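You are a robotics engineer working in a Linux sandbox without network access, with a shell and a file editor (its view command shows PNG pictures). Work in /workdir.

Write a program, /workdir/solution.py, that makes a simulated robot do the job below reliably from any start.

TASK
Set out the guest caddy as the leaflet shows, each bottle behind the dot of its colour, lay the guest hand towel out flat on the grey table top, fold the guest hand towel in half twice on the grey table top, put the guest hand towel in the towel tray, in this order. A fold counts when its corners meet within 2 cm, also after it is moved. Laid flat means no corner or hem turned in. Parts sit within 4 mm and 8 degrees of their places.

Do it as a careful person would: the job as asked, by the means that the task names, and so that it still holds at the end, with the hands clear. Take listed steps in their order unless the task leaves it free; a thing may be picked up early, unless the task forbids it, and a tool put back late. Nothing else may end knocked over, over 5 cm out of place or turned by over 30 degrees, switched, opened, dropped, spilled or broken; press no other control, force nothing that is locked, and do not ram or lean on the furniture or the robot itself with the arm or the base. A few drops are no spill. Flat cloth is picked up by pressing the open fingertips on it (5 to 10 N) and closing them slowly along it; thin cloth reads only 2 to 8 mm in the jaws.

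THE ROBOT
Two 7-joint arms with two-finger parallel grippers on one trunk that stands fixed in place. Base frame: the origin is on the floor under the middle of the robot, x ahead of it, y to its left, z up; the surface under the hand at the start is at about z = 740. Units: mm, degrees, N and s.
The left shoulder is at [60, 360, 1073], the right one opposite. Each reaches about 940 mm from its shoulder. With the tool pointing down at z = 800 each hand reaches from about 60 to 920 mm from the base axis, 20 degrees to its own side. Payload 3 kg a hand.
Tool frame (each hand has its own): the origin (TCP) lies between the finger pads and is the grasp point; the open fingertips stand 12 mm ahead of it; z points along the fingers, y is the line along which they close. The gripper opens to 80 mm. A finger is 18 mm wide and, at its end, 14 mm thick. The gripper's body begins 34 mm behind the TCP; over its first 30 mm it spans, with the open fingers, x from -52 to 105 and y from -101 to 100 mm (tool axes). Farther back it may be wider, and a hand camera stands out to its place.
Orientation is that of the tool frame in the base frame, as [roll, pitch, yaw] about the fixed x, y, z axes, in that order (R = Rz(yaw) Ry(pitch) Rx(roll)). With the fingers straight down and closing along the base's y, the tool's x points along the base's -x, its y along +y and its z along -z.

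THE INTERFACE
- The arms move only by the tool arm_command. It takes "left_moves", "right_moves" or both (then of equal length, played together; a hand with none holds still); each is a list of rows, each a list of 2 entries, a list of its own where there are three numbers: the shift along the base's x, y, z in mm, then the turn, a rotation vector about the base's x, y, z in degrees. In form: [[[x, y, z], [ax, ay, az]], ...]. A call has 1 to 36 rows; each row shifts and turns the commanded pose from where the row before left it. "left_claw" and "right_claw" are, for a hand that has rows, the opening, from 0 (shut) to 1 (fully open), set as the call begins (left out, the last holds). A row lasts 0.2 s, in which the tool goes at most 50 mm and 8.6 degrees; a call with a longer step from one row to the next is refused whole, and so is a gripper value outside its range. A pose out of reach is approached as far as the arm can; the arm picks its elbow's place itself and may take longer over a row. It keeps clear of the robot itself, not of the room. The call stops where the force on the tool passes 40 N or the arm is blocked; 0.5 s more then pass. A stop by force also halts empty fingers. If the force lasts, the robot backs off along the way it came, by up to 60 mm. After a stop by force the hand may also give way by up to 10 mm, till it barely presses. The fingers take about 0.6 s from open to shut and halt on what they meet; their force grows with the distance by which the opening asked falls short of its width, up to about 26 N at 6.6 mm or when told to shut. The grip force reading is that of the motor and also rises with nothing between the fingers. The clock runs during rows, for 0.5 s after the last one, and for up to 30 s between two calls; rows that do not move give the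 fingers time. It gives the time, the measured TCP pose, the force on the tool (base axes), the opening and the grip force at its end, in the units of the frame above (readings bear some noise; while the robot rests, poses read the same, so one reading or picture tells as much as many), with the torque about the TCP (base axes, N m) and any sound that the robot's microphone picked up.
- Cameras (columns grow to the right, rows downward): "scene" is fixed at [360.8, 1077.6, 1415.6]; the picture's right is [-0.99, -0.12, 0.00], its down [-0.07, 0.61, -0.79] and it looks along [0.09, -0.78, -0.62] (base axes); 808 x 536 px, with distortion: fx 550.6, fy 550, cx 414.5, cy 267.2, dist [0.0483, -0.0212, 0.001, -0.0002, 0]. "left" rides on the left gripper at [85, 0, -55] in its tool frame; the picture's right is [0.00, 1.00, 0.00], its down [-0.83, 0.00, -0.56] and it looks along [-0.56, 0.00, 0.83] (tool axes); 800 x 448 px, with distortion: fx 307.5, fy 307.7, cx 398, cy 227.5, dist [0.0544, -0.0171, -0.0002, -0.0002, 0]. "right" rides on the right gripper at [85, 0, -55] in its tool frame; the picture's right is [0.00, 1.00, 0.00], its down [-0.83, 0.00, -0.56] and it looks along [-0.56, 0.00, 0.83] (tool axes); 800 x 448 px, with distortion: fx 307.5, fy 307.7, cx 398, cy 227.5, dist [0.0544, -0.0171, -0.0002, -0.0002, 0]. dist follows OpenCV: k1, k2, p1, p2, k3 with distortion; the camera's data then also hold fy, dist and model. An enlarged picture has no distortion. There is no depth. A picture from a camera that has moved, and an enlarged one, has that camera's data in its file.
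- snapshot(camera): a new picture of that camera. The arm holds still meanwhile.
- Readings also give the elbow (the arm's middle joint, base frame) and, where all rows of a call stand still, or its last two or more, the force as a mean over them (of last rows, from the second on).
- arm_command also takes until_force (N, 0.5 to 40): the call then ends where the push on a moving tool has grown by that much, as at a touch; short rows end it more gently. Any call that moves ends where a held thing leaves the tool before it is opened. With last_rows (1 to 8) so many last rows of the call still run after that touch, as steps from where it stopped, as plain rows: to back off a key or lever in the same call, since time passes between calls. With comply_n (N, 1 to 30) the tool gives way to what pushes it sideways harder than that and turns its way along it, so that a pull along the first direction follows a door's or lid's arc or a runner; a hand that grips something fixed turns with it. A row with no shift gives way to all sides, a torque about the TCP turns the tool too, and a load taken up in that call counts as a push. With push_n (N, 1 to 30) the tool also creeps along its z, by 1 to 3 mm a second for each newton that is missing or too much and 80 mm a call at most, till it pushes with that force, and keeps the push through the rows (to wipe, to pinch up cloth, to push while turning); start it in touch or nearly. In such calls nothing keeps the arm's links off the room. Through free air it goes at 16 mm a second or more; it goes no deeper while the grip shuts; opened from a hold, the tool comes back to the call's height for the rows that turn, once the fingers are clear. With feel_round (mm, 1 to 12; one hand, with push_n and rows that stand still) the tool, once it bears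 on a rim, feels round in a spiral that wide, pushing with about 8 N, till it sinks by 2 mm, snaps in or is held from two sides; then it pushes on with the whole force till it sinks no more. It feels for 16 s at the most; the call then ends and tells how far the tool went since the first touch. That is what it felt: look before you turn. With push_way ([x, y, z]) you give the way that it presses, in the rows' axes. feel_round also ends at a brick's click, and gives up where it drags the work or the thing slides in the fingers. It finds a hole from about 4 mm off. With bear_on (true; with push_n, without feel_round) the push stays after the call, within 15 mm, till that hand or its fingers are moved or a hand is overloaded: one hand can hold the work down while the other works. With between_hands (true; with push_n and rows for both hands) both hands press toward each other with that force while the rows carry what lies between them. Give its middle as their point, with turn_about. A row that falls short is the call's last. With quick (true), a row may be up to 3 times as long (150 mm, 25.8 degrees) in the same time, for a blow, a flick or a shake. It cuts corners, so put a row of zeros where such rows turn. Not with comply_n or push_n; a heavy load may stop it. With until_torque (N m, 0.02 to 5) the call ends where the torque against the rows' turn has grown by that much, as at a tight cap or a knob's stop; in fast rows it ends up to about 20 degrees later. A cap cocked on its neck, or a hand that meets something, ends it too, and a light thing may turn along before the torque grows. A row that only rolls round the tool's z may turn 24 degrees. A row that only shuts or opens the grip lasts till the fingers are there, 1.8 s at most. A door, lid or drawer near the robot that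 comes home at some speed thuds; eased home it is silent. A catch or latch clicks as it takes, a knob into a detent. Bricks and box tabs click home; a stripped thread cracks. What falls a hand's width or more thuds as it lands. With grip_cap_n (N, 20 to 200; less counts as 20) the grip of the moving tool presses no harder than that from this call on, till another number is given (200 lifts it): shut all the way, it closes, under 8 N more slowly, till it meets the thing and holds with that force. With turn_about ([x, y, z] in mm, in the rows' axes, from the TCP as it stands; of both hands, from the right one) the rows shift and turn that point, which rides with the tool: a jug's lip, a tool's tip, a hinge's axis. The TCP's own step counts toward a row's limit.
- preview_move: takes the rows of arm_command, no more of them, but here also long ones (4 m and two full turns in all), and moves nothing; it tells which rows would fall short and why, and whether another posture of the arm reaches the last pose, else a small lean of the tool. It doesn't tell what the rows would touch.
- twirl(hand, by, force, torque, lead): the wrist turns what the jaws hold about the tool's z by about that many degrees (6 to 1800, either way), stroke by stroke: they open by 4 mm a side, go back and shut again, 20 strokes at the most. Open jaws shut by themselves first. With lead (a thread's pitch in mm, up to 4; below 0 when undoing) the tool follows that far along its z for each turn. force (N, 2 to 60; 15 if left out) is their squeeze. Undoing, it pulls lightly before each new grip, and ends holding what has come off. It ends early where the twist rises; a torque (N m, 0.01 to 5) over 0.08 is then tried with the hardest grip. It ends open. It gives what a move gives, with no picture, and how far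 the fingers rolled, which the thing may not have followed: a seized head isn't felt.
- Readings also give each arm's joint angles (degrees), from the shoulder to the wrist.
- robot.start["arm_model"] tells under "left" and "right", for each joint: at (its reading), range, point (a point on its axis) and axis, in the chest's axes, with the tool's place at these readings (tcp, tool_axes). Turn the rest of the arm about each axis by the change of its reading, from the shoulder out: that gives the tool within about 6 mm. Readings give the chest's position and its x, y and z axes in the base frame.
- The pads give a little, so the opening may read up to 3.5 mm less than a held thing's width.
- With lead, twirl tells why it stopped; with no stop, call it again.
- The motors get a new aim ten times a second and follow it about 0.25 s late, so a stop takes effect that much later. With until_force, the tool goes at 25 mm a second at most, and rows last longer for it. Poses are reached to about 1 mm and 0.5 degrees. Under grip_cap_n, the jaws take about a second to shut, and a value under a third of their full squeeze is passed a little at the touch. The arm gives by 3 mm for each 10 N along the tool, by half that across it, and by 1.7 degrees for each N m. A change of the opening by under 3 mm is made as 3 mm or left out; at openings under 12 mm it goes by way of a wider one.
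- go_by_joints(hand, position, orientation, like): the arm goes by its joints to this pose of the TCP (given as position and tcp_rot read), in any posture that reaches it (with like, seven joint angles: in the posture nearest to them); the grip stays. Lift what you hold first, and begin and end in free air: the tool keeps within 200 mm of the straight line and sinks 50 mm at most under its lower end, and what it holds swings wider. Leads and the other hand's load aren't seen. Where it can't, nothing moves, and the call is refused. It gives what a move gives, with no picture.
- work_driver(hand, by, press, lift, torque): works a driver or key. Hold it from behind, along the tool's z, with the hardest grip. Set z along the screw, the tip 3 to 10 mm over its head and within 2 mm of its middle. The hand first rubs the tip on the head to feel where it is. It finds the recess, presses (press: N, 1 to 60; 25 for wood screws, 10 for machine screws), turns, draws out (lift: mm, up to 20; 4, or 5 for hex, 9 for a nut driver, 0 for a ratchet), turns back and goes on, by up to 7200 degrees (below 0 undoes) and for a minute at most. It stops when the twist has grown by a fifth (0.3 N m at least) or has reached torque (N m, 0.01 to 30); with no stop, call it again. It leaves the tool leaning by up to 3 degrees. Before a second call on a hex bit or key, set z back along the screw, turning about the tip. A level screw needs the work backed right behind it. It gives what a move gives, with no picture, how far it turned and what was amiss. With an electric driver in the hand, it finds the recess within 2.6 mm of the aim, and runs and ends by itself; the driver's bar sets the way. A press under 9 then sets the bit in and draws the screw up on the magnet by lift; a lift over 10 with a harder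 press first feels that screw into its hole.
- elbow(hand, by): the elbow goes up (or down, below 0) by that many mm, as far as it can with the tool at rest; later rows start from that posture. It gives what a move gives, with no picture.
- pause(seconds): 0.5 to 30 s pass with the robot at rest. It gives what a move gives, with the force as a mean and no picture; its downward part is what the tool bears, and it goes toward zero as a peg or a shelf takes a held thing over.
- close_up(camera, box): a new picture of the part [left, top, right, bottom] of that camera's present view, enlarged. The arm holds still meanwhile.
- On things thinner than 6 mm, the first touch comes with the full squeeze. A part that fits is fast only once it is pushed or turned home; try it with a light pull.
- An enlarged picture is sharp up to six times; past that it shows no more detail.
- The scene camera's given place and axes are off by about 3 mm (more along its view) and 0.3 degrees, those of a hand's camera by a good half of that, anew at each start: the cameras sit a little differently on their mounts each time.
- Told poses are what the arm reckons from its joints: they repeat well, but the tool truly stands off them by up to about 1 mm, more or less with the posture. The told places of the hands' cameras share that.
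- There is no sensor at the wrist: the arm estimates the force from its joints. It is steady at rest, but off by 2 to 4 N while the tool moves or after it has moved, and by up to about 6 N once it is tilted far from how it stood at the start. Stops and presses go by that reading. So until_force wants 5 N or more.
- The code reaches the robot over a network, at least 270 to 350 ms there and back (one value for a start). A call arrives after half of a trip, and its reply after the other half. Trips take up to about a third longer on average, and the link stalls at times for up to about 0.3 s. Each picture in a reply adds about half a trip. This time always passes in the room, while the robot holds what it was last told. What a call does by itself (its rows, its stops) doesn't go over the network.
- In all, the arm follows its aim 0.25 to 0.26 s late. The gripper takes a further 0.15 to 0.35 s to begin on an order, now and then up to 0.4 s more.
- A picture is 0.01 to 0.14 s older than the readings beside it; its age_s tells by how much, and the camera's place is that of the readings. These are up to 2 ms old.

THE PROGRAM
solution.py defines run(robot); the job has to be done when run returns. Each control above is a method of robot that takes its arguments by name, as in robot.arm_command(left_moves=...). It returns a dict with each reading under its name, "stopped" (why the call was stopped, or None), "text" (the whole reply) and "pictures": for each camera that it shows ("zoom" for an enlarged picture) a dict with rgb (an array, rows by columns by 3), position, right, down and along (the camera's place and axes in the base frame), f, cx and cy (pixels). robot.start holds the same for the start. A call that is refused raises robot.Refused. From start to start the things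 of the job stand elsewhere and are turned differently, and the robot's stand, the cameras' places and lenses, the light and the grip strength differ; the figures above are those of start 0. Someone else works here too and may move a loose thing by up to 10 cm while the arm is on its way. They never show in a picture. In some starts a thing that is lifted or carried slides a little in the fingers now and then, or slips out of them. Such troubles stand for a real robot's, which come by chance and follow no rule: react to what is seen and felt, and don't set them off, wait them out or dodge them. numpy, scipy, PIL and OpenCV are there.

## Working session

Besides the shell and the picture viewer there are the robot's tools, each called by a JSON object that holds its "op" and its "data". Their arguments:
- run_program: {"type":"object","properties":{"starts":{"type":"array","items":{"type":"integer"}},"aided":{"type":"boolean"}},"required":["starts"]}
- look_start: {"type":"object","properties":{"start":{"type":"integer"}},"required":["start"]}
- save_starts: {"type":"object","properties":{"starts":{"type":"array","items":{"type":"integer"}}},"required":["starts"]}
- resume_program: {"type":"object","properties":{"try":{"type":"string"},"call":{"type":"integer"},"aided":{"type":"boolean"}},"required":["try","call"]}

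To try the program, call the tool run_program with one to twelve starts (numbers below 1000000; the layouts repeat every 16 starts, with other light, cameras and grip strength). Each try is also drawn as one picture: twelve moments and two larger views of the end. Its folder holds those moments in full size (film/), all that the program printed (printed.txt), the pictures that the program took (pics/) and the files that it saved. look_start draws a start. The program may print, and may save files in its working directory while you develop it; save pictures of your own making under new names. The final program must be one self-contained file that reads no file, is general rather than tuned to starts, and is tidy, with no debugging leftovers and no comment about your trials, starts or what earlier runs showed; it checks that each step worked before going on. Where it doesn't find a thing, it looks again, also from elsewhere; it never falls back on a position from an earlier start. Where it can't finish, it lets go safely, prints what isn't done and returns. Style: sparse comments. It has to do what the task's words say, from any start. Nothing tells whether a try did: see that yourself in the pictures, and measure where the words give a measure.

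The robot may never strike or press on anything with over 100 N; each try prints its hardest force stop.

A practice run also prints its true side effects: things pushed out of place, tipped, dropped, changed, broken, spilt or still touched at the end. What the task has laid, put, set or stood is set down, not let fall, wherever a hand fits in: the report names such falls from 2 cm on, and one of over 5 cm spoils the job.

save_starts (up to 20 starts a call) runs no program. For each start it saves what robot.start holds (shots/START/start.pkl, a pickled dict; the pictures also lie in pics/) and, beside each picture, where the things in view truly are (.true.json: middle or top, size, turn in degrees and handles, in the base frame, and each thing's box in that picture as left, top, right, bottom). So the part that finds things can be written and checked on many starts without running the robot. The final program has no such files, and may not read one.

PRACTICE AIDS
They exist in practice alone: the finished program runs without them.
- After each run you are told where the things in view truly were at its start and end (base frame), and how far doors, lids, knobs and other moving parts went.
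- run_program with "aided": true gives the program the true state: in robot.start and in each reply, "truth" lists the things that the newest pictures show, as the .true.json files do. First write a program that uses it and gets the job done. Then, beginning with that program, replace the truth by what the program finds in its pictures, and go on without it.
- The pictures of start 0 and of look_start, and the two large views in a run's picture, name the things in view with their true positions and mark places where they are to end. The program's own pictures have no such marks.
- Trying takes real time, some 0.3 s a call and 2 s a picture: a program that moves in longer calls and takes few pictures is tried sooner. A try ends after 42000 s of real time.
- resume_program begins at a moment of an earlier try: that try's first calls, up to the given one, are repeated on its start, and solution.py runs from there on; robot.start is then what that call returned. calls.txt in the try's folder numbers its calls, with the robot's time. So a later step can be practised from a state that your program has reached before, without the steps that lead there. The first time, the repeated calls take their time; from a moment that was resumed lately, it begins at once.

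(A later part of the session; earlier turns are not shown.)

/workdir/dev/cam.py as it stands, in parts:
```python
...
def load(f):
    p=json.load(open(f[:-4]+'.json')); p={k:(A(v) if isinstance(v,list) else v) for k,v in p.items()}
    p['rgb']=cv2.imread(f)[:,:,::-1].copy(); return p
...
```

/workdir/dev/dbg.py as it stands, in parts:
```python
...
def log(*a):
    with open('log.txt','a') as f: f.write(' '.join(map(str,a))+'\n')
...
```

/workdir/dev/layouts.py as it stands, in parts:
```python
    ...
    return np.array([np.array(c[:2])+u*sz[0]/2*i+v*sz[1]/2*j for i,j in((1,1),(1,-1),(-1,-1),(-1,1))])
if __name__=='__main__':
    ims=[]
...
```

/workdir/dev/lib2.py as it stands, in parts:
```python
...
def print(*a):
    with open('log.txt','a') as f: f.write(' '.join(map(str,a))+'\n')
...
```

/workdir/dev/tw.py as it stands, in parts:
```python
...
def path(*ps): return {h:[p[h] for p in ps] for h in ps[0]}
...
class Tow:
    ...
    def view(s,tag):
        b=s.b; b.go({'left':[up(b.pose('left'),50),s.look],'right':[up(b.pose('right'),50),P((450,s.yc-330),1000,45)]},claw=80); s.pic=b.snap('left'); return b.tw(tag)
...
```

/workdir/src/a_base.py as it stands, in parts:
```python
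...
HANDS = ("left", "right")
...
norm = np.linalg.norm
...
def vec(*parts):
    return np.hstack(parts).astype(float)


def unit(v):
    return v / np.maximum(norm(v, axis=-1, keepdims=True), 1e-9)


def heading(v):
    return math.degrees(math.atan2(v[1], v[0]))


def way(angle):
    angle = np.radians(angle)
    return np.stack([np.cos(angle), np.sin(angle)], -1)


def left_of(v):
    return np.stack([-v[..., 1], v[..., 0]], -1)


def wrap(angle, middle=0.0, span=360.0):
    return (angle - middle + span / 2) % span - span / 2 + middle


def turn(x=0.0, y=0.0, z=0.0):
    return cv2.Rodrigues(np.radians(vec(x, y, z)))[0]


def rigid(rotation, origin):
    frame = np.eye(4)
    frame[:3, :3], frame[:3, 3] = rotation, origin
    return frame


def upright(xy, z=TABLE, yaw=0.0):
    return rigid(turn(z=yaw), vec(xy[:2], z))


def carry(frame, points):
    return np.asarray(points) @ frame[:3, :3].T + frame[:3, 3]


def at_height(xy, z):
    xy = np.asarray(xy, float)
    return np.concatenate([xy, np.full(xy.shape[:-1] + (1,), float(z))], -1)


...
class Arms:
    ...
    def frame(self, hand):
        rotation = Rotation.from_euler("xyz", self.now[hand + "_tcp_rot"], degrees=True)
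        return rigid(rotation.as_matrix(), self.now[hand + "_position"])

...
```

```bash
cd /workdir; cat runs/015_start5/log.txt
```

```text
elbow [ 419.5 -300.6  950.1   80.1   -0.1   10.2] [37.5, -24.6, -34.3, 161.3, -5.5, 38.7, -70.2] [33.1, -439.0, 1389.1]
0 [ 320.1 -271.6  758.    84.     1.6   14.9] 207 every row is in reach
3 [ 293.1 -328.1  758.    55.     8.6   12.3] 171 right hand would fall short: row 1, 2 (row 1: joint 4 at its end (1 is at the shoulder); short by 65.0 mm and 9.0 degrees; another posture of the arm reaches the last pose)
12 [ 303.2 -313.8  758.    67.     5.9   13.8] 182 right hand would fall short: row 1 (row 1: joint 4 at its end (1 is at the shoulder); short by 39.0 mm and 3.0 degrees; another posture of the arm reaches the last pose)
13 [ 240.8 -308.7  758.    95.    -1.3   14.9] 148 right hand would fall short: row 1, 2 (row 1: joint 4 at its end (1 is at the shoulder); short by 97.0 mm and 7.0 degrees; no clear posture reaches the last pose from here; it does with the tool turned by [-23.0, 19.0, 5.0] degrees about the base axes)
14 [ 287. -280.  758.   90.   -0.   15.] 182 right hand would fall short: row 1 (row 1: joint 4 at its end (1 is at the shoulder); short by 41.0 mm and 2.0 degrees; another posture of the arm reaches the last pose)
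15 [ 361.3 -402.2  758.    68.     5.6   13.9] 238 every row is in reach
elbow [ 419.6 -300.6  950.    80.1   -0.2   10.2] [64.9, -42.3, -65.9, 159.0, -39.1, 47.6, -45.8] [48.9, -562.1, 1329.0]
0 [ 320.1 -271.6  758.    84.     1.6   14.9] 207 every row is in reach
3 [ 293.1 -328.1  758.    55.     8.6   12.3] 171 right hand would fall short: row 1, 2 (row 1: joint 4 at its end (1 is at the shoulder); short by 65.0 mm and 9.0 degrees; another posture of the arm reaches the last pose)
12 [ 303.2 -313.8  758.    67.     5.9   13.8] 182 right hand would fall short: row 1 (row 1: joint 4 at its end (1 is at the shoulder); short by 39.0 mm and 3.0 degrees; another posture of the arm reaches the last pose)
13 [ 240.8 -308.7  758.    95.    -1.3   14.9] 148 right hand would fall short: row 1, 2 (row 1: joint 4 at its end (1 is at the shoulder); short by 97.0 mm and 7.0 degrees; no clear posture reaches the last pose from here; it does with the tool turned by [-23.0, 19.0, 5.0] degrees about the base axes)
14 [ 287. -280.  758.   90.   -0.   15.] 182 right hand would fall short: row 1, 2 (row 1: joint 4 at its end (1 is at the shoulder); short by 41.0 mm and 2.0 degrees; another posture of the arm reaches the last pose)
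15 [ 361.3 -402.2  758.    68.     5.6   13.9] 238 every row is in reach
elbow [ 419.6 -300.7  950.    80.1   -0.1   10.2] [72.2, -55.6, -73.1, 157.2, -52.7, 57.4, -36.1] [58.9, -619.9, 1271.1]
0 [ 320.1 -271.6  758.    84.     1.6   14.9] 207 every row is in reach
3 [ 293.1 -328.1  758.    55.     8.6   12.3] 171 right hand would fall short: row 1, 2 (row 1: joint 4 at its end (1 is at the shoulder); short by 65.0 mm and 9.0 degrees; another posture of the arm reaches the last pose)
12 [ 303.2 -313.8  758.    67.     5.9   13.8] 182 right hand would fall short: row 1 (row 1: joint 4 at its end (1 is at the shoulder); short by 39.0 mm and 3.0 degrees; another posture of the arm reaches the last pose)
13 [ 240.8 -308.7  758.    95.    -1.3   14.9] 148 right hand would fall short: row 1, 2 (row 1: joint 4 at its end (1 is at the shoulder); short by 97.0 mm and 7.0 degrees; no clear posture reaches the last pose from here; it does with the tool turned by [-23.0, 19.0, 5.0] degrees about the base axes)
14 [ 287. -280.  758.   90.   -0.   15.] 182 right hand would fall short: row 1 (row 1: joint 4 at its end (1 is at the shoulder); short by 41.0 mm and 2.0 degrees; another posture of the arm reaches the last pose)
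15 [ 361.3 -402.2  758.    68.     5.6   13.9] 238 every row is in reach
elbow [ 419.5 -300.8  949.9   80.1   -0.2   10.2] [77.4, -71.6, -76.8, 155.6, -63.9, 70.6, -28.6] [74.2, -664.0, 1190.2]
0 [ 320.1 -271.6  758.    84.     1.6   14.9] 207 every row is in reach
3 [ 293.1 -328.1  758.    55.     8.6   12.3] 171 right hand would fall short: row 1, 2 (row 1: joint 4 at its end (1 is at the shoulder); short by 65.0 mm and 9.0 degrees; another posture of the arm reaches the last pose)
12 [ 303.2 -313.8  758.    67.     5.9   13.8] 182 right hand would fall short: row 1 (row 1: joint 4 at its end (1 is at the shoulder); short by 39.0 mm and 3.0 degrees; another posture of the arm reaches the last pose)
13 [ 240.8 -308.7  758.    95.    -1.3   14.9] 148 right hand would fall short: row 1, 2 (row 1: joint 4 at its end (1 is at the shoulder); short by 97.0 mm and 7.0 degrees; no clear posture reaches the last pose from here; it does with the tool turned by [-23.0, 19.0, 5.0] degrees about the base axes)
14 [ 287. -280.  758.   90.   -0.   15.] 182 right hand would fall short: row 1, 2 (row 1: joint 4 at its end (1 is at the shoulder); short by 41.0 mm and 2.0 degrees; another posture of the arm reaches the last pose)
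15 [ 361.3 -402.2  758.    68.     5.6   13.9] 238 every row is in reach
went 0 True [ 320.6 -271.8  757.4   84.2    1.8   15. ] [18.8, 15.2, 6.9, 160.8, 109.9, 11.6, -168.4] [209.7, -299.0, 1357.0]
home [ 419.3 -300.7  951.7   79.8   -0.2    9.8] [-6.3, -21.4, 13.9, 160.4, 22.6, 41.8, -90.1] [21.9, -336.2, 1396.0]
  SHORT 7 27.1 right hand out of reach, approached as far as the arm can row 4 (row 4: joint 4 at its end (1 is at the shoulder); short by 36.0 mm and 2.0 degrees)
went 14 False [ 313.4 -282.7  841.7   88.1    0.2   13.9] [-48.5, -51.9, 82.9, 173.8, 90.2, 62.6, -135.3] [-39.0, -124.0, 1275.8]
  SHORT 9 29.3 right hand out of reach, approached as far as the arm can row 1 (row 1: joint 4 at its end (1 is at the shoulder); short by 33.0 mm and 2.0 degrees)
home [ 312.6 -282.5  839.8   88.1    0.2   14. ] [-48.6, -50.5, 83.1, 173.8, 90.2, 61.1, -135.6] [-36.0, -127.9, 1282.1]
  SHORT 11 31.4 right hand out of reach, approached as far as the arm can row 1 (row 1: joint 4 at its end (1 is at the shoulder); short by 9.0 mm and 5.0 degrees)
went 3 False [ 312.6 -283.8  838.7   87.    -0.    14.1] [-49.1, -49.0, 82.9, 173.7, 89.8, 60.0, -135.0] [-30.1, -131.0, 1288.1]
  SHORT 13 33.5 right hand out of reach, approached as far as the arm can row 1 (row 1: joint 4 at its end (1 is at the shoulder); short by 9.0 mm and 5.0 degrees)
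home [ 313.2 -285.3  837.5   85.9    0.2   14. ] [-49.4, -47.8, 82.9, 173.7, 89.9, 58.7, -134.5] [-26.1, -134.0, 1292.9]
  SHORT 15 35.6 right hand out of reach, approached as far as the arm can row 1 (row 1: joint 4 at its end (1 is at the shoulder); short by 39.0 mm and 4.0 degrees)
went 13 False [ 312.9 -285.2  836.8   85.9    0.2   14. ] [-49.4, -47.7, 83.0, 173.7, 90.1, 58.5, -134.5] [-25.0, -134.1, 1293.1]
  SHORT 17 37.8 right hand out of reach, approached as far as the arm can row 1 (row 1: joint 4 at its end (1 is at the shoulder); short by 39.0 mm and 4.0 degrees)
home [ 312.8 -285.9  836.1   85.9    0.2   14. ] [-49.6, -47.6, 83.2, 173.7, 90.2, 58.5, -134.7] [-25.0, -134.1, 1293.0]
```

```bash
cd /workdir; python - <<'EOF'
import cv2,numpy as np
ims=[]
for f in ['runs/014_start5/pics/003_left.png','runs/014_start9/pics/003_left.png','runs/014_start1/pics/003_left.png','shots/7/pics/000_left.png']:
    im=cv2.imread(f); im=np.uint8(255*(im/255.)**0.6)
    c=cv2.resize(im[295:415,190:310],None,fx=4,fy=4,interpolation=cv2.INTER_CUBIC); ims.append(c)
cv2.imwrite('dev/a.png',np.hstack(ims))
EOF
```

```text
(no output)
```

View /workdir/dev/a.png

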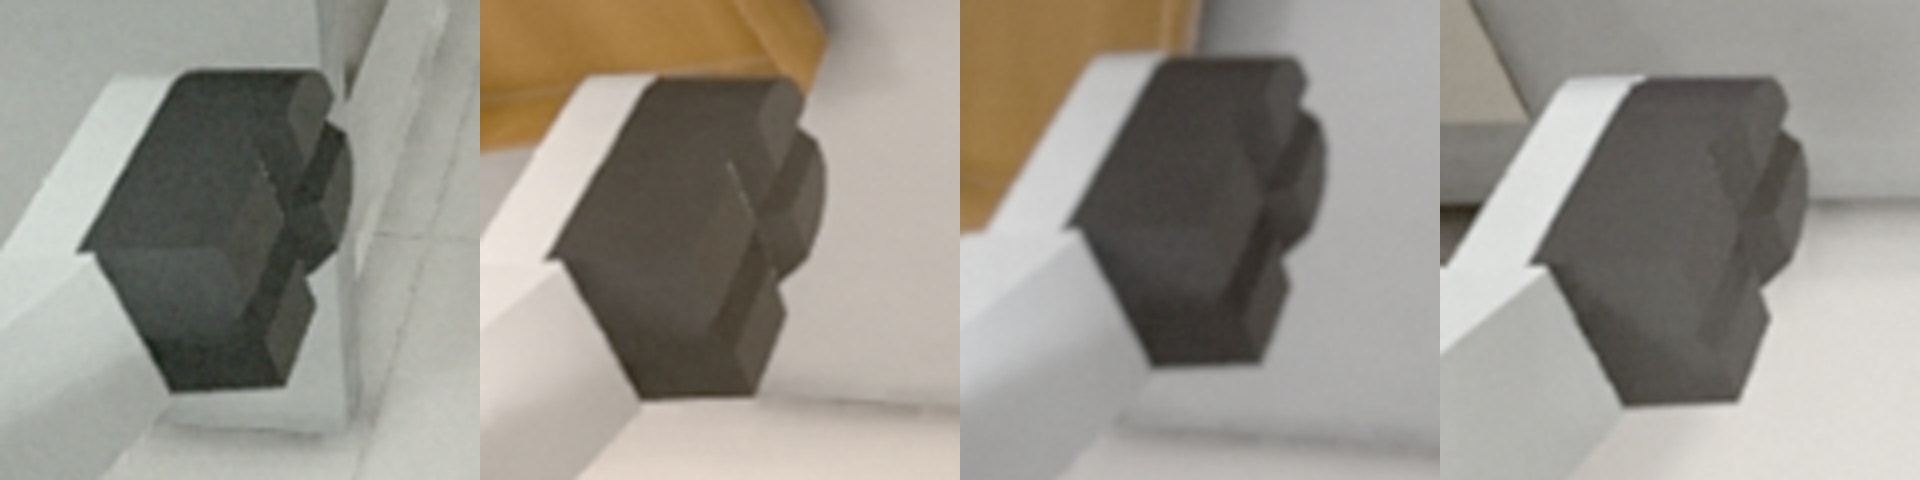

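```bash
cd /workdir; cat > dev/data.py <<'EOF'
import json,glob,cv2,numpy as np,re,os,pickle
def loadpic(f):
    p=json.load(open(f[:-4]+'.json')); p['rgb']=cv2.imread(f)[:,:,::-1].copy(); return p
def runpics(d,cam=''):
    fs=sorted(f for f in glob.glob(d+'/pics/*.png') if not os.path.basename(f).startswith('000')); ts=sorted(glob.glob(d+'/truth_*.json'))
    return [(f,{t['name']:t for t in json.load(open(g)) if 'centre' in t or 'grey' in t['name']}) for f,g in zip(fs,ts) if cam in f] if len(fs)==len(ts) else print('mismatch',d,len(fs),len(ts))
def shot(s):
    st=pickle.load(open(f'/workdir/shots/{s}/start.pkl','rb')); T={}
    for f in glob.glob(f'/workdir/shots/{s}/pics/*.true.json'):
        for t in json.load(open(f))['things']:
            if 'centre' in t or 'grey' in t['name']: T[t['name']]=t
    return st,T
SHOTS=sorted(int(s) for s in os.listdir('/workdir/shots'))
EOF
cd dev; python - <<'EOF'
from data import *
np.set_printoptions(suppress=True,precision=2,linewidth=200)
A=np.array
def proj(p,X):
    R=A([p['right'],p['down'],p['along']]); q=(A(X,float)-p['position'])@R.T
    if q[2]<1: return A([-1,-1])
    return cv2.projectPoints(q.reshape(1,3),np.zeros(3),np.zeros(3),A([[p['f'],0,p['cx']],[0,p['fy'],p['cy']],[0,0,1]]),A(p['dist']))[0].ravel()
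def col(p,X):
    u,v=np.int32(proj(p,X)+.5)
    if 5<u<795 and 5<v<300: return np.median(p['rgb'][v-1:v+2,u-1:u+2].reshape(-1,3),0)+1.
def table(p):
    x=p['rgb'][:290:4,::4].reshape(-1,3)+1.; s=np.ptp(np.log(x),axis=1); return np.median(x[s<np.percentile(s,50)],0)
for s in (5,6):
    print([ (table(loadpic(f))/table(loadpic(f))[1]).round(2).tolist()+[int(table(loadpic(f))[1])] for f,T in runpics(f'/workdir/runs/014_start{s}','right')[::2]])
S={}
def gather(p,T):
    t0=table(p); S.setdefault('table',[]).append([np.log(t0[0]/t0[1]),np.log(t0[2]/t0[1]),np.log(t0[1]/150)])
    for n,t in T.items():
        if 'centre' not in t: continue
        X=A(t['centre']); 
        if 'bottle' in n or n=='guest soap': X[2]=t['foot_top_z'][1]
        if 'beaker' in n or 'leaf' in n or 'rest' in n: continue
        if 'caddy' in n: X=X+[-30,-40,-9]
        c=col(p,X)
        if c is not None: c=c/t0; S.setdefault(n,[]).append([np.log(c[0]/c[1]),np.log(c[2]/c[1]),np.log(c[1])])
for s in SHOTS:
    st,T=shot(s)
    for h in('left','right'): gather(st['pictures'][h],T)
for d in glob.glob('/workdir/runs/014*'):
    f,T=runpics(d)[0]; gather(loadpic(f),T)
for n,v in S.items(): print(n.ljust(26),len(v),*np.percentile(v,[3,50,97],axis=0).T)
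EOF
```

```text
[[0.99, 1.0, 0.99, 189], [0.99, 1.0, 0.99, 171], [0.98, 1.0, 0.98, 186], [1.03, 1.0, 0.91, 163], [0.99, 1.0, 0.99, 191], [0.99, 1.0, 0.98, 195], [0.99, 1.0, 0.98, 189], [0.99, 1.0, 0.99, 182], [1.01, 1.0, 0.97, 207], [0.98, 1.0, 0.98, 171], [0.99, 1.0, 0.99, 179]]
[[1.04, 1.0, 0.95, 164], [1.04, 1.0, 0.94, 163], [1.03, 1.0, 0.94, 137], [1.05, 1.0, 0.94, 150], [1.04, 1.0, 0.95, 153], [1.04, 1.0, 0.95, 162], [1.04, 1.0, 0.94, 180], [1.04, 1.0, 0.95, 174], [1.05, 1.0, 0.94, 172], [1.04, 1.0, 0.95, 147], [1.03, 1.0, 0.95, 162]]
table                      120 [-0.05  0.01  0.07] [-0.12 -0.05  0.01] [-0.2   0.04  0.23]
guest lotion bottle        66 [0.4  0.44 0.48] [0.11 0.12 0.14] [-0.39 -0.17 -0.02]
guest soap                 60 [-0.    0.07  0.08] [-0.18 -0.14  0.  ] [-0.08  0.3   0.44]
guest hand towel           95 [0.18 0.24 1.13] [0.36 0.45 1.79] [-3.13 -0.67 -0.25]
towel tray                 55 [0.01 0.34 0.39] [-0.78 -0.56 -0.  ] [-0.58 -0.39 -0.01]
guest shampoo bottle       57 [-0.48 -0.44  0.19] [-0.42 -0.39  0.14] [-0.46  0.    0.07]
guest conditioner bottle   71 [-0.01  0.16  0.18] [-1.17 -0.88  0.06] [-0.73  0.19  0.32]
guest soap dish            62 [-0.74 -0.53  0.21] [0.01 0.02 0.4 ] [-0.62 -0.23 -0.06]
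guest toothbrush           43 [-0.01  0.26  0.35] [-0.02  0.5   0.6 ] [-0.84 -0.39  0.02]
guest caddy                63 [0.24 0.25 0.27] [-0.62 -0.55 -0.49] [-0.22 -0.11 -0.04]
```

```bash
cd /workdir; cat > src/b_sight.py <<'EOF'
# ---------------------------------------------------------------- pictures

# Hue, its tolerance and least saturation, in the plane (log R/G, log B/G) with the table at 0.
COLOURS = {"pink": (15, 20, 0.22), "purple": (62, 22, 0.22), "teal": (180, 20, 0.2), "green": (-137, 20, 0.25),
           "yellow": (-86, 11, 0.6), "wood": (-62, 12, 0.35), "cream": (-62, 24, 0.09)}
OPPONENT = np.float32([[0.33, 0.34, 0.33], [1, -1, 0], [0, 0.8, -0.8]])
EDGE_HALF = 0.03


def table_tint(picture):
    rgb = cv2.blur(picture["rgb"], (5, 5))[:290:4, ::4].reshape(-1, 3) + 3.0
    rgb = rgb[rgb[:, 1] > 70]
    chroma = np.log(rgb[:, ::2] / rgb[:, 1:2])
    mode = np.zeros(2)
    for width in (0.16, 0.1, 0.06, 0.04, 0.03, 0.03):
        away = norm(chroma - mode, axis=1)
        mode = np.median(chroma[away <= max(width, np.percentile(away, 3))], 0)
    return np.float32(np.exp([mode[0], 0, mode[1]]))


class View:
    """A picture, balanced so that the table is grey with brightness 1, and its camera."""

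    def __init__(self, picture, tint, shift=(0, 0, 0)):
        self.camera = rigid(np.column_stack([picture[k] for k in ("right", "down", "along")]), picture["position"])
        self.camera[:3, 3] = carry(self.camera, shift)
        self.focal, self.centre = vec(picture["f"], picture.get("fy", picture["f"])), vec(picture["cx"], picture["cy"])
        self.dist = vec(picture.get("dist", np.zeros(5)))
        rgb = (picture["rgb"].astype(np.float32) + 3) / tint
        soft = cv2.GaussianBlur(rgb, (0, 0), 1.0)
        red, blue = np.log(soft[..., 0] / soft[..., 1]), np.log(soft[..., 2] / soft[..., 1])
        self.hue, self.saturation = np.degrees(np.arctan2(blue, red)), np.hypot(red, blue)
        plain = soft[:290, :, 1][self.saturation[:290] < 0.05]
        level = np.median(plain) if plain.size > 2000 else 170.0
        self.bright = soft[..., 1] / level
        self.image = cv2.GaussianBlur(rgb / level, (0, 0), 0.7) @ OPPONENT.T
        self.open = np.ones(self.hue.shape, np.uint8)
        self.open[:2] = self.open[-2:] = self.open[:, :2] = self.open[:, -2:] = 0
        self.masks, self.slopes = {}, None

    @property
    def eye(self):
        return self.camera[:3, 3]

    def pixels(self, points):
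        local = (points - self.eye) @ self.camera[:3, :3]
        flat = local[..., :2] / np.maximum(local[..., 2:], 1)
        r2 = np.minimum((flat ** 2).sum(-1, keepdims=True), 3)
        bent = flat * (1 + r2 * (self.dist[0] + r2 * self.dist[1]) + 2 * flat @ self.dist[[3, 2], None])
        return (bent + r2 * self.dist[[3, 2]]) * self.focal + self.centre

    def onto(self, pixels, z):
        """Where the rays through these pixels meet the height z."""
        lens = np.array([[self.focal[0], 0, self.centre[0]], [0, self.focal[1], self.centre[1]], [0, 0, 1]])
        flat = cv2.undistortPoints(np.asarray(pixels, float).reshape(-1, 1, 2), lens, self.dist)
        rays = at_height(flat.reshape(-1, 2), 1) @ self.camera[:3, :3].T
        return self.eye[:2] + rays[:, :2] * (z - self.eye[2]) / np.minimum(rays[:, 2:], -0.02)

    def index(self, pixels):
        rows, columns = self.open.shape
        return (np.clip(pixels[..., 1] + 0.5, 0, rows - 1).astype(int),
                np.clip(pixels[..., 0] + 0.5, 0, columns - 1).astype(int))

    def hide(self, points):
        """Takes what lies behind this convex body out of the view."""
        points = points[(points - self.eye) @ self.camera[:3, 2] > 15]
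        if len(points) > 2:
            cv2.fillConvexPoly(self.open, cv2.convexHull(np.int32(self.pixels(points).clip(-4000, 4000))), 0)

    def mask(self, colour):
        if colour not in self.masks:
            if colour == "table":
                found = (self.saturation < 0.07) & (self.bright > 0.45) & (self.bright < 1.3)
            elif colour == "white":
                found = (self.saturation < 0.2) & (self.bright > 1.13)
            elif colour == "ridge":
                size = int(9 * self.focal[0] / max(self.eye[2] - 825, 100)) | 1
                kernel = cv2.getStructuringElement(cv2.MORPH_ELLIPSE, (size + 2, size + 2))
                found = (cv2.morphologyEx(self.bright, cv2.MORPH_TOPHAT, kernel) > 0.04) & (self.saturation < 0.2)
            else:
                hue, tolerance, least = COLOURS[colour]
                found = (np.abs(wrap(self.hue - hue)) < tolerance) & (self.saturation > least)
                if colour == "cream":
                    found &= (self.saturation < 0.3) & (self.bright > 0.95)
            self.masks[colour] = found
        return self.masks[colour]

    def edginess(self, pixels, normals):
        """From 0 to 1, how strong an edge lies across each normal."""
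        if self.slopes is None:
            dx, dy = (cv2.Sobel(self.image, cv2.CV_32F, i, 1 - i, scale=1 / 8) for i in (1, 0))
            xx, xy, yy = (cv2.blur((a * b).sum(-1), (3, 3)) for a, b in ((dx, dx), (dx, dy), (dy, dy)))
            self.slopes = np.dstack([xx + yy, xx - yy, 2 * xy])
        where = self.index(pixels)
        total, even, odd = np.moveaxis(self.slopes[where], -1, 0)
        agree = (even * (normals[:, 0] ** 2 - normals[:, 1] ** 2) + odd * 2 * normals.prod(1)) / (total + 1e-9)
        strength = np.sqrt(total)
        return np.where(self.open[where], strength / (strength + EDGE_HALF) * np.maximum(agree, 0) ** 2, 0.15)

    def edge_near(self, pixels, normals, span):
        """Offset along each normal of the best edge within the span, and its strength."""
        steps = np.arange(-span - 1.5, span + 1.6, 0.5)
        grid = (pixels[:, None] + steps[:, None] * normals[:, None]).astype(np.float32)
        along = left_of(normals)[:, None].astype(np.float32)
        profile = sum(cv2.remap(self.image, grid + k * along, None, cv2.INTER_LINEAR, borderMode=cv2.BORDER_REPLICATE)
                      for k in (-1, 0, 1)) / 3
        slope, steps = norm(profile[:, 4:] - profile[:, :-4], axis=2) / 2, steps[2:-2]
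        before, here, after = slope[:, :-2], slope[:, 1:-1], slope[:, 2:]
        merit = here * ((here >= before) & (here >= after)) * (1 - 0.5 * (steps[1:-1] / span) ** 2)
        pick = np.arange(len(pixels)), merit.argmax(1)
        fine = (after - before)[pick] / np.maximum((2 * here - before - after)[pick], 1e-6) / 4
        return steps[1:-1][pick[1]] + fine.clip(-0.25, 0.25), merit[pick] / (merit[pick] + EDGE_HALF)


# ---------------------------------------------------------------- fitting shapes to pictures

def ring(radius, z, half=(0, 0), middle=(0, 0), count=32):
    """A closed level loop: a circle, or a rectangle with corners of that radius."""
    spokes = way((np.arange(count + 1) + 0.5) * 360 / count)
    return at_height(vec(middle) + np.sign(spokes) * half + radius * spokes, z)


def spaced(view, frame, line, spacing=4.0):
    """Evenly spaced points of a line of the shape, with their pixels and normals in the picture."""
    line = np.vstack([np.linspace(a, b, 2 + int(norm(b - a) // 20))[:-1] for a, b in zip(line, line[1:])] + [line[-1:]])
    run = vec(0, np.cumsum(norm(np.diff(view.pixels(carry(frame, line)).clip(-100, 900), axis=0), axis=1)))
    count = int(np.clip(run[-1] / spacing, 2, 120))
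    at = (np.arange(count) + 0.5) * run[-1] / count
    points, back, forth = (np.column_stack([np.interp(at + d, run, c) for c in line.T]) for d in (0, -0.7, 0.7))
    pixels, back, forth = (view.pixels(carry(frame, p)) for p in (points, back, forth))
    return points, pixels, left_of(unit(forth - back))


class Shape:
    """How a thing looks: convex bodies give its outline, lines on its top are always seen, bands round
    its z axis from their side. Probes are (colour, points that have it, points that don't)."""

    def __init__(self, bodies=(), lines=(), bands=(), probes=()):
        self.bodies, self.lines, self.bands, self.probes = bodies, lines, bands, probes

    def edges(self, view, frame):
        eye = carry(np.linalg.inv(frame), view.eye)
        found = [spaced(view, frame, line) for line in self.lines]
        for band in self.bands:
            points, pixels, normals = spaced(view, frame, band)
            facing = (unit(points[:, :2]) * unit(eye - points)[:, :2]).sum(1) > 0.12
            found.append((points[facing], pixels[facing], normals[facing]))
        shadows = [np.float32(view.pixels(carry(frame, body))) for body in self.bodies]
        hulls = [cv2.convexHull(shadow, returnPoints=False).ravel() for shadow in shadows]
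        for i, (body, hull) in enumerate(zip(self.bodies, hulls)):
            points, pixels, normals = spaced(view, frame, body[np.append(hull, hull[0])])
            others = [shadows[k][hulls[k]] for k in range(len(hulls)) if k != i]
            outer = np.array([all(cv2.pointPolygonTest(o, tuple(p), True) < -0.1 for o in others) for p in pixels])
            found.append((points[outer], pixels[outer], normals[outer]))
        points, pixels, normals = map(np.vstack, zip(*found))
        seen = view.open[view.index(pixels)] > 0
        return carry(frame, points[seen]), pixels[seen], normals[seen], seen.mean()

    def likeness(self, view, rotation, origins):
        """From 0 to 1, how well the colours agree for the shape at each origin."""
        total = 0
        for colour, inside, outside in self.probes:
            hits = [view.index(view.pixels(origins[:, None] + p @ rotation.T)) for p in (inside, outside) if len(p)]
            shares = [(view.mask(colour)[h] & (view.open[h] > 0)).mean(1) for h in hits]
            total = total + shares[0] - sum(shares[1:])
        return total / len(self.probes)


def slide(direction, span):
    return vec(direction, 0, 0, 0), span


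def pivot(axis, span):
    return vec(0, 0, 0, axis), span


def on_table(span, angle=0.0):
    return [slide((1, 0, 0), span), slide((0, 1, 0), span)] + [pivot((0, 0, 1), angle)] * bool(angle)


def fit(shape, frame, view, freedoms, about=None):
    """Moves the frame within its freedoms till the shape's edges lie on the picture's.
    Gives the frame and a score from 0 to 1."""
    twists, spans = np.array([f[0] for f in freedoms]), vec([f[1] for f in freedoms])
    about = frame[:3, 3].copy() if about is None else about

    def motion(amounts):
        twist = amounts @ twists
        rotation = turn(*twist[3:])
        return rigid(rotation, about + twist[:3] - rotation @ about)

    score, total = 0.0, np.zeros(len(spans))
    for stage, span in enumerate((None, None, 3.0, 2.0, 1.5, 1.5)):
        here = motion(total) @ frame
        points, pixels, normals, share = shape.edges(view, here)
        if len(points) < 12:
            return frame, 0.0
        fixed = carry(np.linalg.inv(motion(total)), points)
        drift = np.stack([view.pixels(carry(motion(total + 0.1 * e), fixed)) - pixels for e in np.eye(len(spans))]) * 10
        across = (drift * normals).sum(-1).T
        if span is None:
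            width = spans / (1, 4)[stage]
            counts = np.clip(width * np.sqrt((across ** 2).mean(0)) / 1.1, 0, 5000 ** (1 / len(spans)) / 2).round()
            grid = np.stack(np.meshgrid(*[np.arange(-n, n + 1) * w / max(n, 1) for n, w in zip(counts, width)]), -1)
            grid, some = grid.reshape(-1, len(spans)), slice(None, None, len(points) // 160 + 1)
            merit = view.edginess(pixels[some] + np.tensordot(grid, drift[:, some], 1), normals[some]).mean(1)
            total += grid[np.argmax(merit - 0.01 * ((grid / spans) ** 2).sum(1))]
            continue
        offset, strength = view.edge_near(pixels, normals, span)
        change = np.zeros(len(spans))
        for _ in range(4):
            weight = strength / (1 + ((offset - across @ change) / (0.3 * span)) ** 2)
            stiffness = across.T @ (across * weight[:, None]) + np.diag(1 / spans ** 2)
            change = np.linalg.solve(stiffness, across.T @ (offset * weight) - total / spans ** 2)
        total += change
        score = np.mean(strength * (np.abs(offset - across @ change) < 0.9)) * min(1, 0.4 + share)
    return motion(total) @ frame, float(score)


def search(shape, view, spots, z, rotations, freedoms, least=0.3, tries=4):
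    """Looks for a shape at these spots of the table; gives (frame, edge score, colour score), best first."""
    origins, guesses = at_height(spots, z), []
    colour, inside, _ = shape.probes[0]
    for rotation in rotations:
        seeds = view.index(view.pixels(origins[:, None] + inside[::len(inside) // 4] @ rotation.T))
        near = origins[(view.mask(colour)[seeds] & (view.open[seeds] > 0)).sum(1) > 1]
        if len(near):
            likeness = shape.likeness(view, rotation, near)
            guesses += [(likeness[i], near[i], rotation) for i in np.argsort(-likeness)[:150] if likeness[i] > least]
    found, tried = [], []
    for _, origin, rotation in sorted(guesses, key=lambda guess: -guess[0]):
        if len(tried) < tries and all(norm(origin - other) > 12 for other in tried):
            tried.append(origin)
            frame, score = fit(shape, rigid(rotation, origin), view, freedoms)
            found.append((frame, score, float(shape.likeness(view, frame[:3, :3], frame[None, :3, 3])[0])))
    return sorted(found, key=lambda f: -f[1] - 0.5 * f[2])


EOF
cat > dev/vz.py <<'EOF'
import sys; sys.path.insert(0,'/workdir/dev')
from data import *
import time
np.set_printoptions(suppress=True,precision=2,linewidth=220)
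for f in sorted(glob.glob('/workdir/src/[a-c]_*.py')): exec(open(f).read())
def draw(im,view,shape,frame,col=(0,0,255),k=1,o=(0,0)):
    _,px,_,_=shape.edges(view,frame)
    for p in px: cv2.circle(im,tuple(np.int32(((p-o+.5)*k-.5)*16).tolist()),12,col,-1,cv2.LINE_AA,4)
def crop(pic,view,items,size=400,margin=12):
    px=np.vstack([s.edges(view,F)[1] for s,F in items]+[view.pixels(items[0][1][None,:3,3]).clip(0,[800,448])]); c=(px.min(0)+px.max(0))/2; r=np.ptp(px,axis=0).max()/2+margin; k=size/2/r; o=c-r
    im=cv2.warpAffine(pic['rgb'][:,:,::-1].copy(),np.array([[k,0,(.5-o[0])*k-.5],[0,k,(.5-o[1])*k-.5]]),(size,size),flags=cv2.INTER_CUBIC)
    for s,F in items: draw(im,view,s,F,k=k,o=o)
    return im
def sheet(ims,cols,f='/workdir/dev/a.png'):
    ims=list(ims)+[np.zeros_like(ims[0])]*(-len(ims)%cols); cv2.imwrite(f,np.vstack([np.hstack(ims[i:i+cols]) for i in range(0,len(ims),cols)]))
def label(im,t): cv2.putText(im,t,(4,16),0,0.5,(255,0,0),2); return im
def tool(st,h): return rigid(Rotation.from_euler('xyz',st[h+'_tcp_rot'],degrees=True).as_matrix(),st[h+'_position'])
EOF
cat > dev/t1.py <<'EOF'
exec(open('/workdir/dev/vz.py').read())
def pads(d):
    zt,yb,yc,zc,zd,ye=d
    L=[[(9,43,zt),(9,50,zt)],[(9,yb,9),(9,yb,-5)],[(7,yc,zc),(-7,yc,zc)],[(-9,50,zd),(-9,42,zd)],[(-9,ye,-5),(-9,ye,-1)]]
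    return Shape(lines=[np.array(l,float)*(1,s,1) for l in L for s in(1,-1)])
st,T=shot(7); p=st['pictures']['left']; v=View(p,table_tint(p)); F=tool(st,'left')
pts=np.array([(1640,78),(1775,78),(1532,264),(1548,266),(1624,407),(1740,401),(1770,318)],float); pts=(pts-[1440,0]+.5)/4-.5+[190,295]
lens=np.array([[v.focal[0],0,v.centre[0]],[0,v.focal[1],v.centre[1]],[0,0,1]])
r=at_height(cv2.undistortPoints(pts.reshape(-1,1,2),lens,v.dist).reshape(-1,2),1)@v.camera[:3,:3].T@F[:3,:3]; e=carry(np.linalg.inv(F),v.eye)
for x,ri in zip((9,9,9,9,-9,-9,-9),r): print(e+ri*(x-e[0])/ri[0])
EOF
python dev/t1.py
```

```text
[  9.   -49.38  10.21]
[  9.   -39.02  10.05]
[  9.   -49.8   -5.28]
[  9.   -48.67  -5.44]
[ -9.   -48.81  -5.32]
[ -9.   -40.37  -5.04]
[ -9.   -40.37   1.38]
```

```bash
cd /workdir; cat > dev/t1.py <<'EOF'
exec(open('/workdir/dev/vz.py').read())
def lines(d):
    zt,yb,yc,zc,zd,ye=d
    return [[(9,41.5,zt),(9,48,zt)],[(9,yb,8),(9,yb,-4)],[(7,yc,zc),(-7,yc,zc)],[(-9,48,zd),(-9,41.5,zd)],[(-9,ye,-4),(-9,ye,0)]]
def pads(d): return Shape(lines=[np.array(l,float)*(1,s,1) for l in lines(d) for s in(1,-1)])
def calib(p,F,d):
    v=View(p,table_tint(p)); R=v.camera[:3,:3]
    G,s=fit(pads(d),F,v,[slide(R[:,0],7),slide(R[:,1],7),slide(R[:,2],12)])
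    return v,G,s,(F-G)[:3,3]@R
if __name__=='__main__':
  d=vec(10.1,49.6,48.8,-5.4,-5.2,40.3)
  data=[(st['pictures'][h],tool(st,h)) for st,T in map(shot,SHOTS) for h in HANDS]
  for it in range(3):
    out=[];res=[];t0=time.time();ims=[]
    for p,F in data:
        v,G,s,sh=calib(p,F,d); out.append(vec(sh,s)); r=[]
        G0=G.copy()
        for l in lines(d):
            for sg in(1,-1):
                P,px,n,_=Shape(lines=[np.array(l,float)*(1,sg,1)]).edges(v,G); o,w=v.edge_near(px,n,2); r.append(np.median(o)*sg)
        res.append(r); ims.append((s,label(crop(p,v,[(pads(d),G)],500)[170:330],f'{s:.2f}')))
    out=np.array(out); res=np.array(res); print(time.time()-t0,d,'mean',out.mean(0),'sd',out.std(0),'min',out.min(0),'max',out.max(0)); print(np.median(res,0),res.std(0))
    break
  sheet([i for s,i in sorted(ims,key=lambda x:x[0])[:9]],3)
EOF
python dev/t1.py
```

```text
17.112367391586304 [10.1 49.6 48.8 -5.4 -5.2 40.3] mean [-0.01 -0.34 -0.08  0.75] sd [1.27 1.19 2.23 0.04] min [-3.27 -3.89 -5.2   0.64] max [2.59 2.43 6.75 0.85]
[ 1.33  1.46 -0.09 -0.06  0.2   0.18 -0.24 -0.22  0.3   0.32] [0.74 0.53 0.09 0.08 0.33 0.34 0.43 0.43 0.19 0.21]
```

View /workdir/dev/a.png

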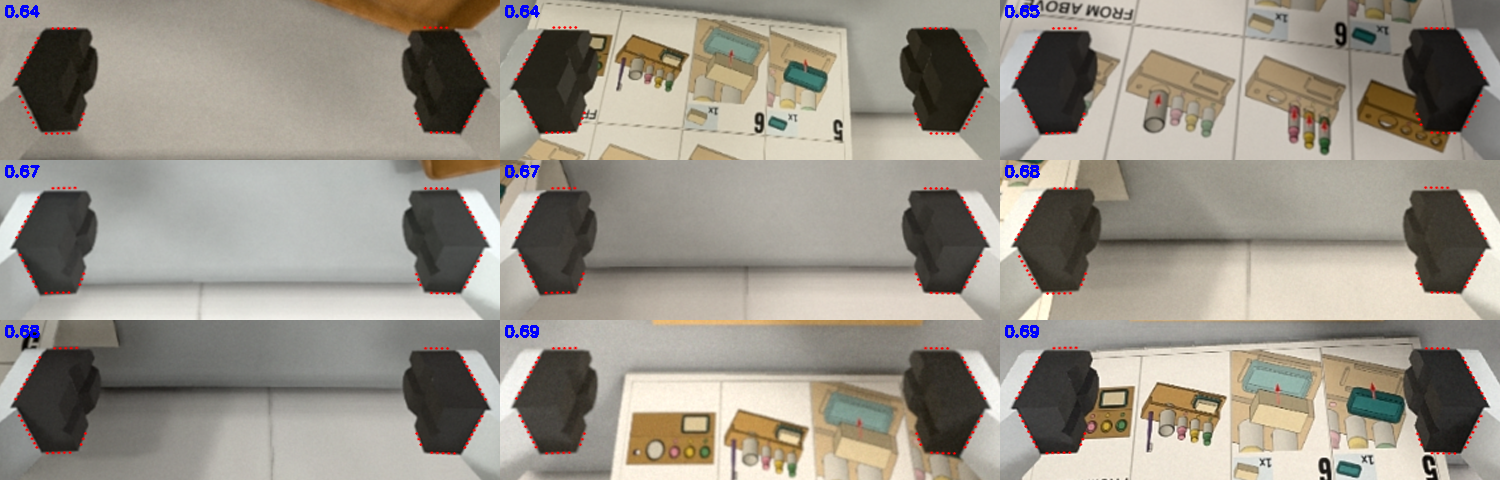

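```bash
cd /workdir; cat > dev/t2.py <<'EOF'
exec(open('/workdir/dev/vz.py').read())
from scipy.spatial import cKDTree
def lines(d):
    zt,yb,yc,zc,zd,ye=d
    return [[(9,41.5,zt),(9,48,zt)],[(9,yb,8),(9,yb,-4)],[(7,yc,zc),(-7,yc,zc)],[(-9,48,zd),(-9,41.5,zd)],[(-9,ye,-4),(-9,ye,0)]]
def pads(d): return Shape(lines=[np.array(l,float)*(1,s,1) for l in lines(d) for s in(1,-1)])
PD=vec(9.55,49.6,48.85,-5.4,-5.15,40.15)
def calib(p,F,d=PD):
    v=View(p,table_tint(p)); R=v.camera[:3,:3]
    G,s=fit(pads(d),F,v,[slide(R[:,0],7),slide(R[:,1],7),slide(R[:,2],12)])
    return (F-G)[:3,3]@R
def refine(build,d,cases,its=3,prior=1.0):
    d=vec(d)
    for it in range(its):
        H=np.eye(len(d))*prior; g=np.zeros(len(d)); sc=[]; S=build(d); Sj=[build(d+.2*e) for e in np.eye(len(d))]
        for c in cases:
            v,F,free=c[:3]
            if free: F,s=fit(S,F,v,free); c[1]=F; sc.append(s)
            P,px,n,_=S.edges(v,F)
            if len(P)<12: continue
            o,w=v.edge_near(px,n,2.); w=w/(1+(o/.7)**2); J=[]
            for s in Sj:
                _,q,m,_=s.edges(v,F); i=cKDTree(np.c_[q,4*m]).query(np.c_[px,4*n])[1]; nn=unit(n+m[i]); J.append(np.clip(((q[i]-px)*nn).sum(1)/.2,-6,6))
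            J=np.array(J).T
            if free:
                K=np.array([((v.pixels(P+.1*(t[:3]+np.cross(np.radians(t[3:]),P-F[:3,3])))-px)*n).sum(1)*10 for t,_ in free]).T
                J=J-K@np.linalg.solve(K.T@(K*w[:,None])+1e-3*np.eye(K.shape[1]),K.T@(J*w[:,None]))
            H+=J.T@(J*w[:,None]); g+=J.T@(o*w)
        d=d+np.linalg.solve(H,g); print(d,np.round(np.percentile(sc,[0,10,50]),2) if sc else '')
    return d
def runviews(d):
    s=int(d.split('start')[1]); st,_=shot(s); p=st['pictures']['right']; sh=calib(p,tool(st,'right')); tint=table_tint(p)
    for f,T in runpics(d,'right'):
        p=loadpic(f); v=View(p,tint,sh+OFF); v.open[300:]=0; v.pic=p; v.name=f[-30:].replace('/pics/',' ').replace('_right.png',''); v.T=T; yield v
OFF=vec(0,0,0)
def caddy(d):
    u0,u1,w,ub,rb,v0,dv,uk,vk,rk,ut,vt,rt,ud,rd,uf,z=d
    L=[np.array([(u0,-w,z),(u0,w,z),(u1,w,z),(u1,-w,z),(u0,-w,z)])[i:i+2] for i in range(4)]+[np.array(l) for l in([(uf,-w,8),(uf,w,8)],[(uf,w,8),(-30,w,8)],[(uf,-w,8),(-30,-w,8)])]
    L+=[ring(rb,z,middle=(ub,v0+dv*k)) for k in range(3)]+[ring(rd,z,middle=(ud,v0+dv*k)) for k in range(3)]+[ring(rk,z,middle=(uk,vk)),ring(rt,z,middle=(ut,vt))]
    return Shape(lines=L)
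if __name__=='__main__':
    data=[(st['pictures'][h],tool(st,h)) for st,T in map(shot,SHOTS[:24]) for h in HANDS]
    cases=[]
    for p,F in data:
        v=View(p,table_tint(p)); R=v.camera[:3,:3]; cases.append([v,F,[slide(R[:,0],7),slide(R[:,1],7),slide(R[:,2],12)]])
    refine(pads,PD,cases,2,30)
    cases=[]
    for d in sorted(glob.glob('/workdir/runs/014*')):
        for v in list(runviews(d))[:3]:
            if 'guest caddy' in v.T: cases.append([v,upright(v.T['guest caddy']['centre']),on_table(6,2)])
    d=refine(caddy,[-3,67,125,36.5,16.1,10,44,30,-46,27,36.2,-102.5,7.25,8.6,5.5,-67,34],cases)
    E=[];M=[]
    for v,F,_ in cases:
        e=F[:2,3]-v.T['guest caddy']['centre'][:2]; print(v.name,e,round(heading(F[:,0]),2),v.eye.round()); 
        c=carry(F,(20,0,34)); ray=c-v.eye; Pj=np.c_[np.eye(2),-ray[:2]/ray[2]]; M.append(Pj@v.camera[:3,:3]); E.append(e)
    M=np.vstack(M); E=np.hstack(E); x=np.linalg.lstsq(M,E,rcond=None)[0]; print('camera off',x,E.std(),(E-M@x).std())
    sheet([crop(v.pic,v,[(caddy(d),F)],600) for v,F,_ in cases[:3]],3)
EOF
python dev/t2.py
```

```text
[ 9.55 49.57 48.75 -5.34 -5.2  40.33] [0.68 0.73 0.83]
[ 9.56 49.58 48.72 -5.35 -5.22 40.37] [0.65 0.83 0.9 ]
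[  -3.24   66.65  124.67   36.54   15.88    9.91   43.98   30.32  -45.91   26.85   36.59 -102.07    7.      8.76    5.36  -66.98   34.44] [0.35 0.62 0.73]
[  -3.31   66.52  124.55   36.48   15.84    9.9    43.96   30.34  -45.88   26.84   36.58 -101.93    6.99    8.7     5.35  -66.96   34.62] [0.35 0.7  0.77]
[  -3.31   66.5   124.5    36.46   15.82    9.9    43.94   30.36  -45.88   26.85   36.58 -101.88    6.98    8.7     5.35  -66.93   34.7 ] [0.35 0.7  0.77]
/014_start0 002 [-0.14 -1.27] 0.35 [ 430. -161. 1187.]
/014_start0 006 [-1.04 -1.8 ] 0.25 [ 602. -147. 1012.]
/014_start0 008 [ 0.49 -1.  ] 0.27 [ 612. -161. 1012.]
/014_start1 002 [-0.99 -0.42] -0.41 [ 530. -360. 1182.]
/014_start1 006 [ 0.76 -1.25] -0.1 [ 705. -347. 1008.]
/014_start1 009 [-2.01 -1.52] -0.14 [ 718. -374. 1008.]
014_start12 002 [-2.47  0.65] -0.46 [ 431. -261. 1189.]
014_start12 006 [0.13 2.18] -0.13 [ 603. -244. 1012.]
014_start12 008 [-1.44 -0.45] -0.12 [ 613. -261. 1014.]
014_start13 002 [-1.06  0.37] -0.01 [ 329. -260. 1192.]
014_start13 006 [-0.63 -0.37] 0.22 [ 503. -245. 1017.]
014_start13 008 [-0.44 -0.22] 0.21 [ 510. -261. 1017.]
014_start14 002 [-0.16 -0.19] 0.02 [ 380. -208. 1187.]
014_start14 006 [-0.64 -0.92] 0.02 [ 554. -196. 1012.]
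014_start14 008 [ 0.03 -0.51] 0.0 [ 562. -209. 1013.]
014_start15 002 [-1.67 -1.48] -0.19 [ 481. -310. 1186.]
014_start15 006 [-0.97 -0.89] -0.24 [ 654. -297. 1011.]
014_start15 008 [-1.02 -0.77] -0.24 [ 661. -310. 1011.]
/014_start2 002 [-1.49 -0.34] -0.28 [ 479. -361. 1191.]
/014_start2 006 [-0.4   0.78] -0.18 [ 653. -345. 1016.]
/014_start2 008 [-0.65  0.22] -0.19 [ 660. -360. 1017.]
/014_start3 002 [-1.05 -0.5 ] -0.14 [ 430. -262. 1193.]
/014_start3 006 [-0.14  0.07] -0.13 [ 601. -245. 1016.]
/014_start3 008 [-0.46 -0.56] -0.16 [ 610. -261. 1018.]
/014_start4 002 [-1.52 -0.38] -0.27 [ 528. -360. 1191.]
/014_start4 006 [ 0.17 -0.03] -0.08 [ 706. -343. 1016.]
/014_start4 009 [-0.71 -2.38] -0.09 [ 718. -378. 1016.]
/014_start5 002 [0.58 0.77] -0.07 [ 530. -562. 1187.]
/014_start5 006 [ 2.86 -0.15] -0.01 [ 721. -574. 1013.]
/014_start5 010 [0.27 0.22] 0.07 [ 550. -579.  932.]
/014_start6 002 [-2.54 -0.25] -0.27 [ 529. -360. 1190.]
/014_start6 006 [0.05 1.3 ] -0.26 [ 705. -344. 1014.]
/014_start6 009 [-0.17 -1.97] -0.26 [ 717. -377. 1015.]
/014_start9 002 [-1.93  1.16] 0.22 [ 478. -360. 1190.]
/014_start9 006 [-0.94 -0.19] 0.21 [ 652. -343. 1014.]
/014_start9 008 [-0.87  0.1 ] 0.21 [ 661. -359. 1016.]
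camera off [-0.17 -0.76  0.66] 0.9748246302244569 0.920120443283927
```

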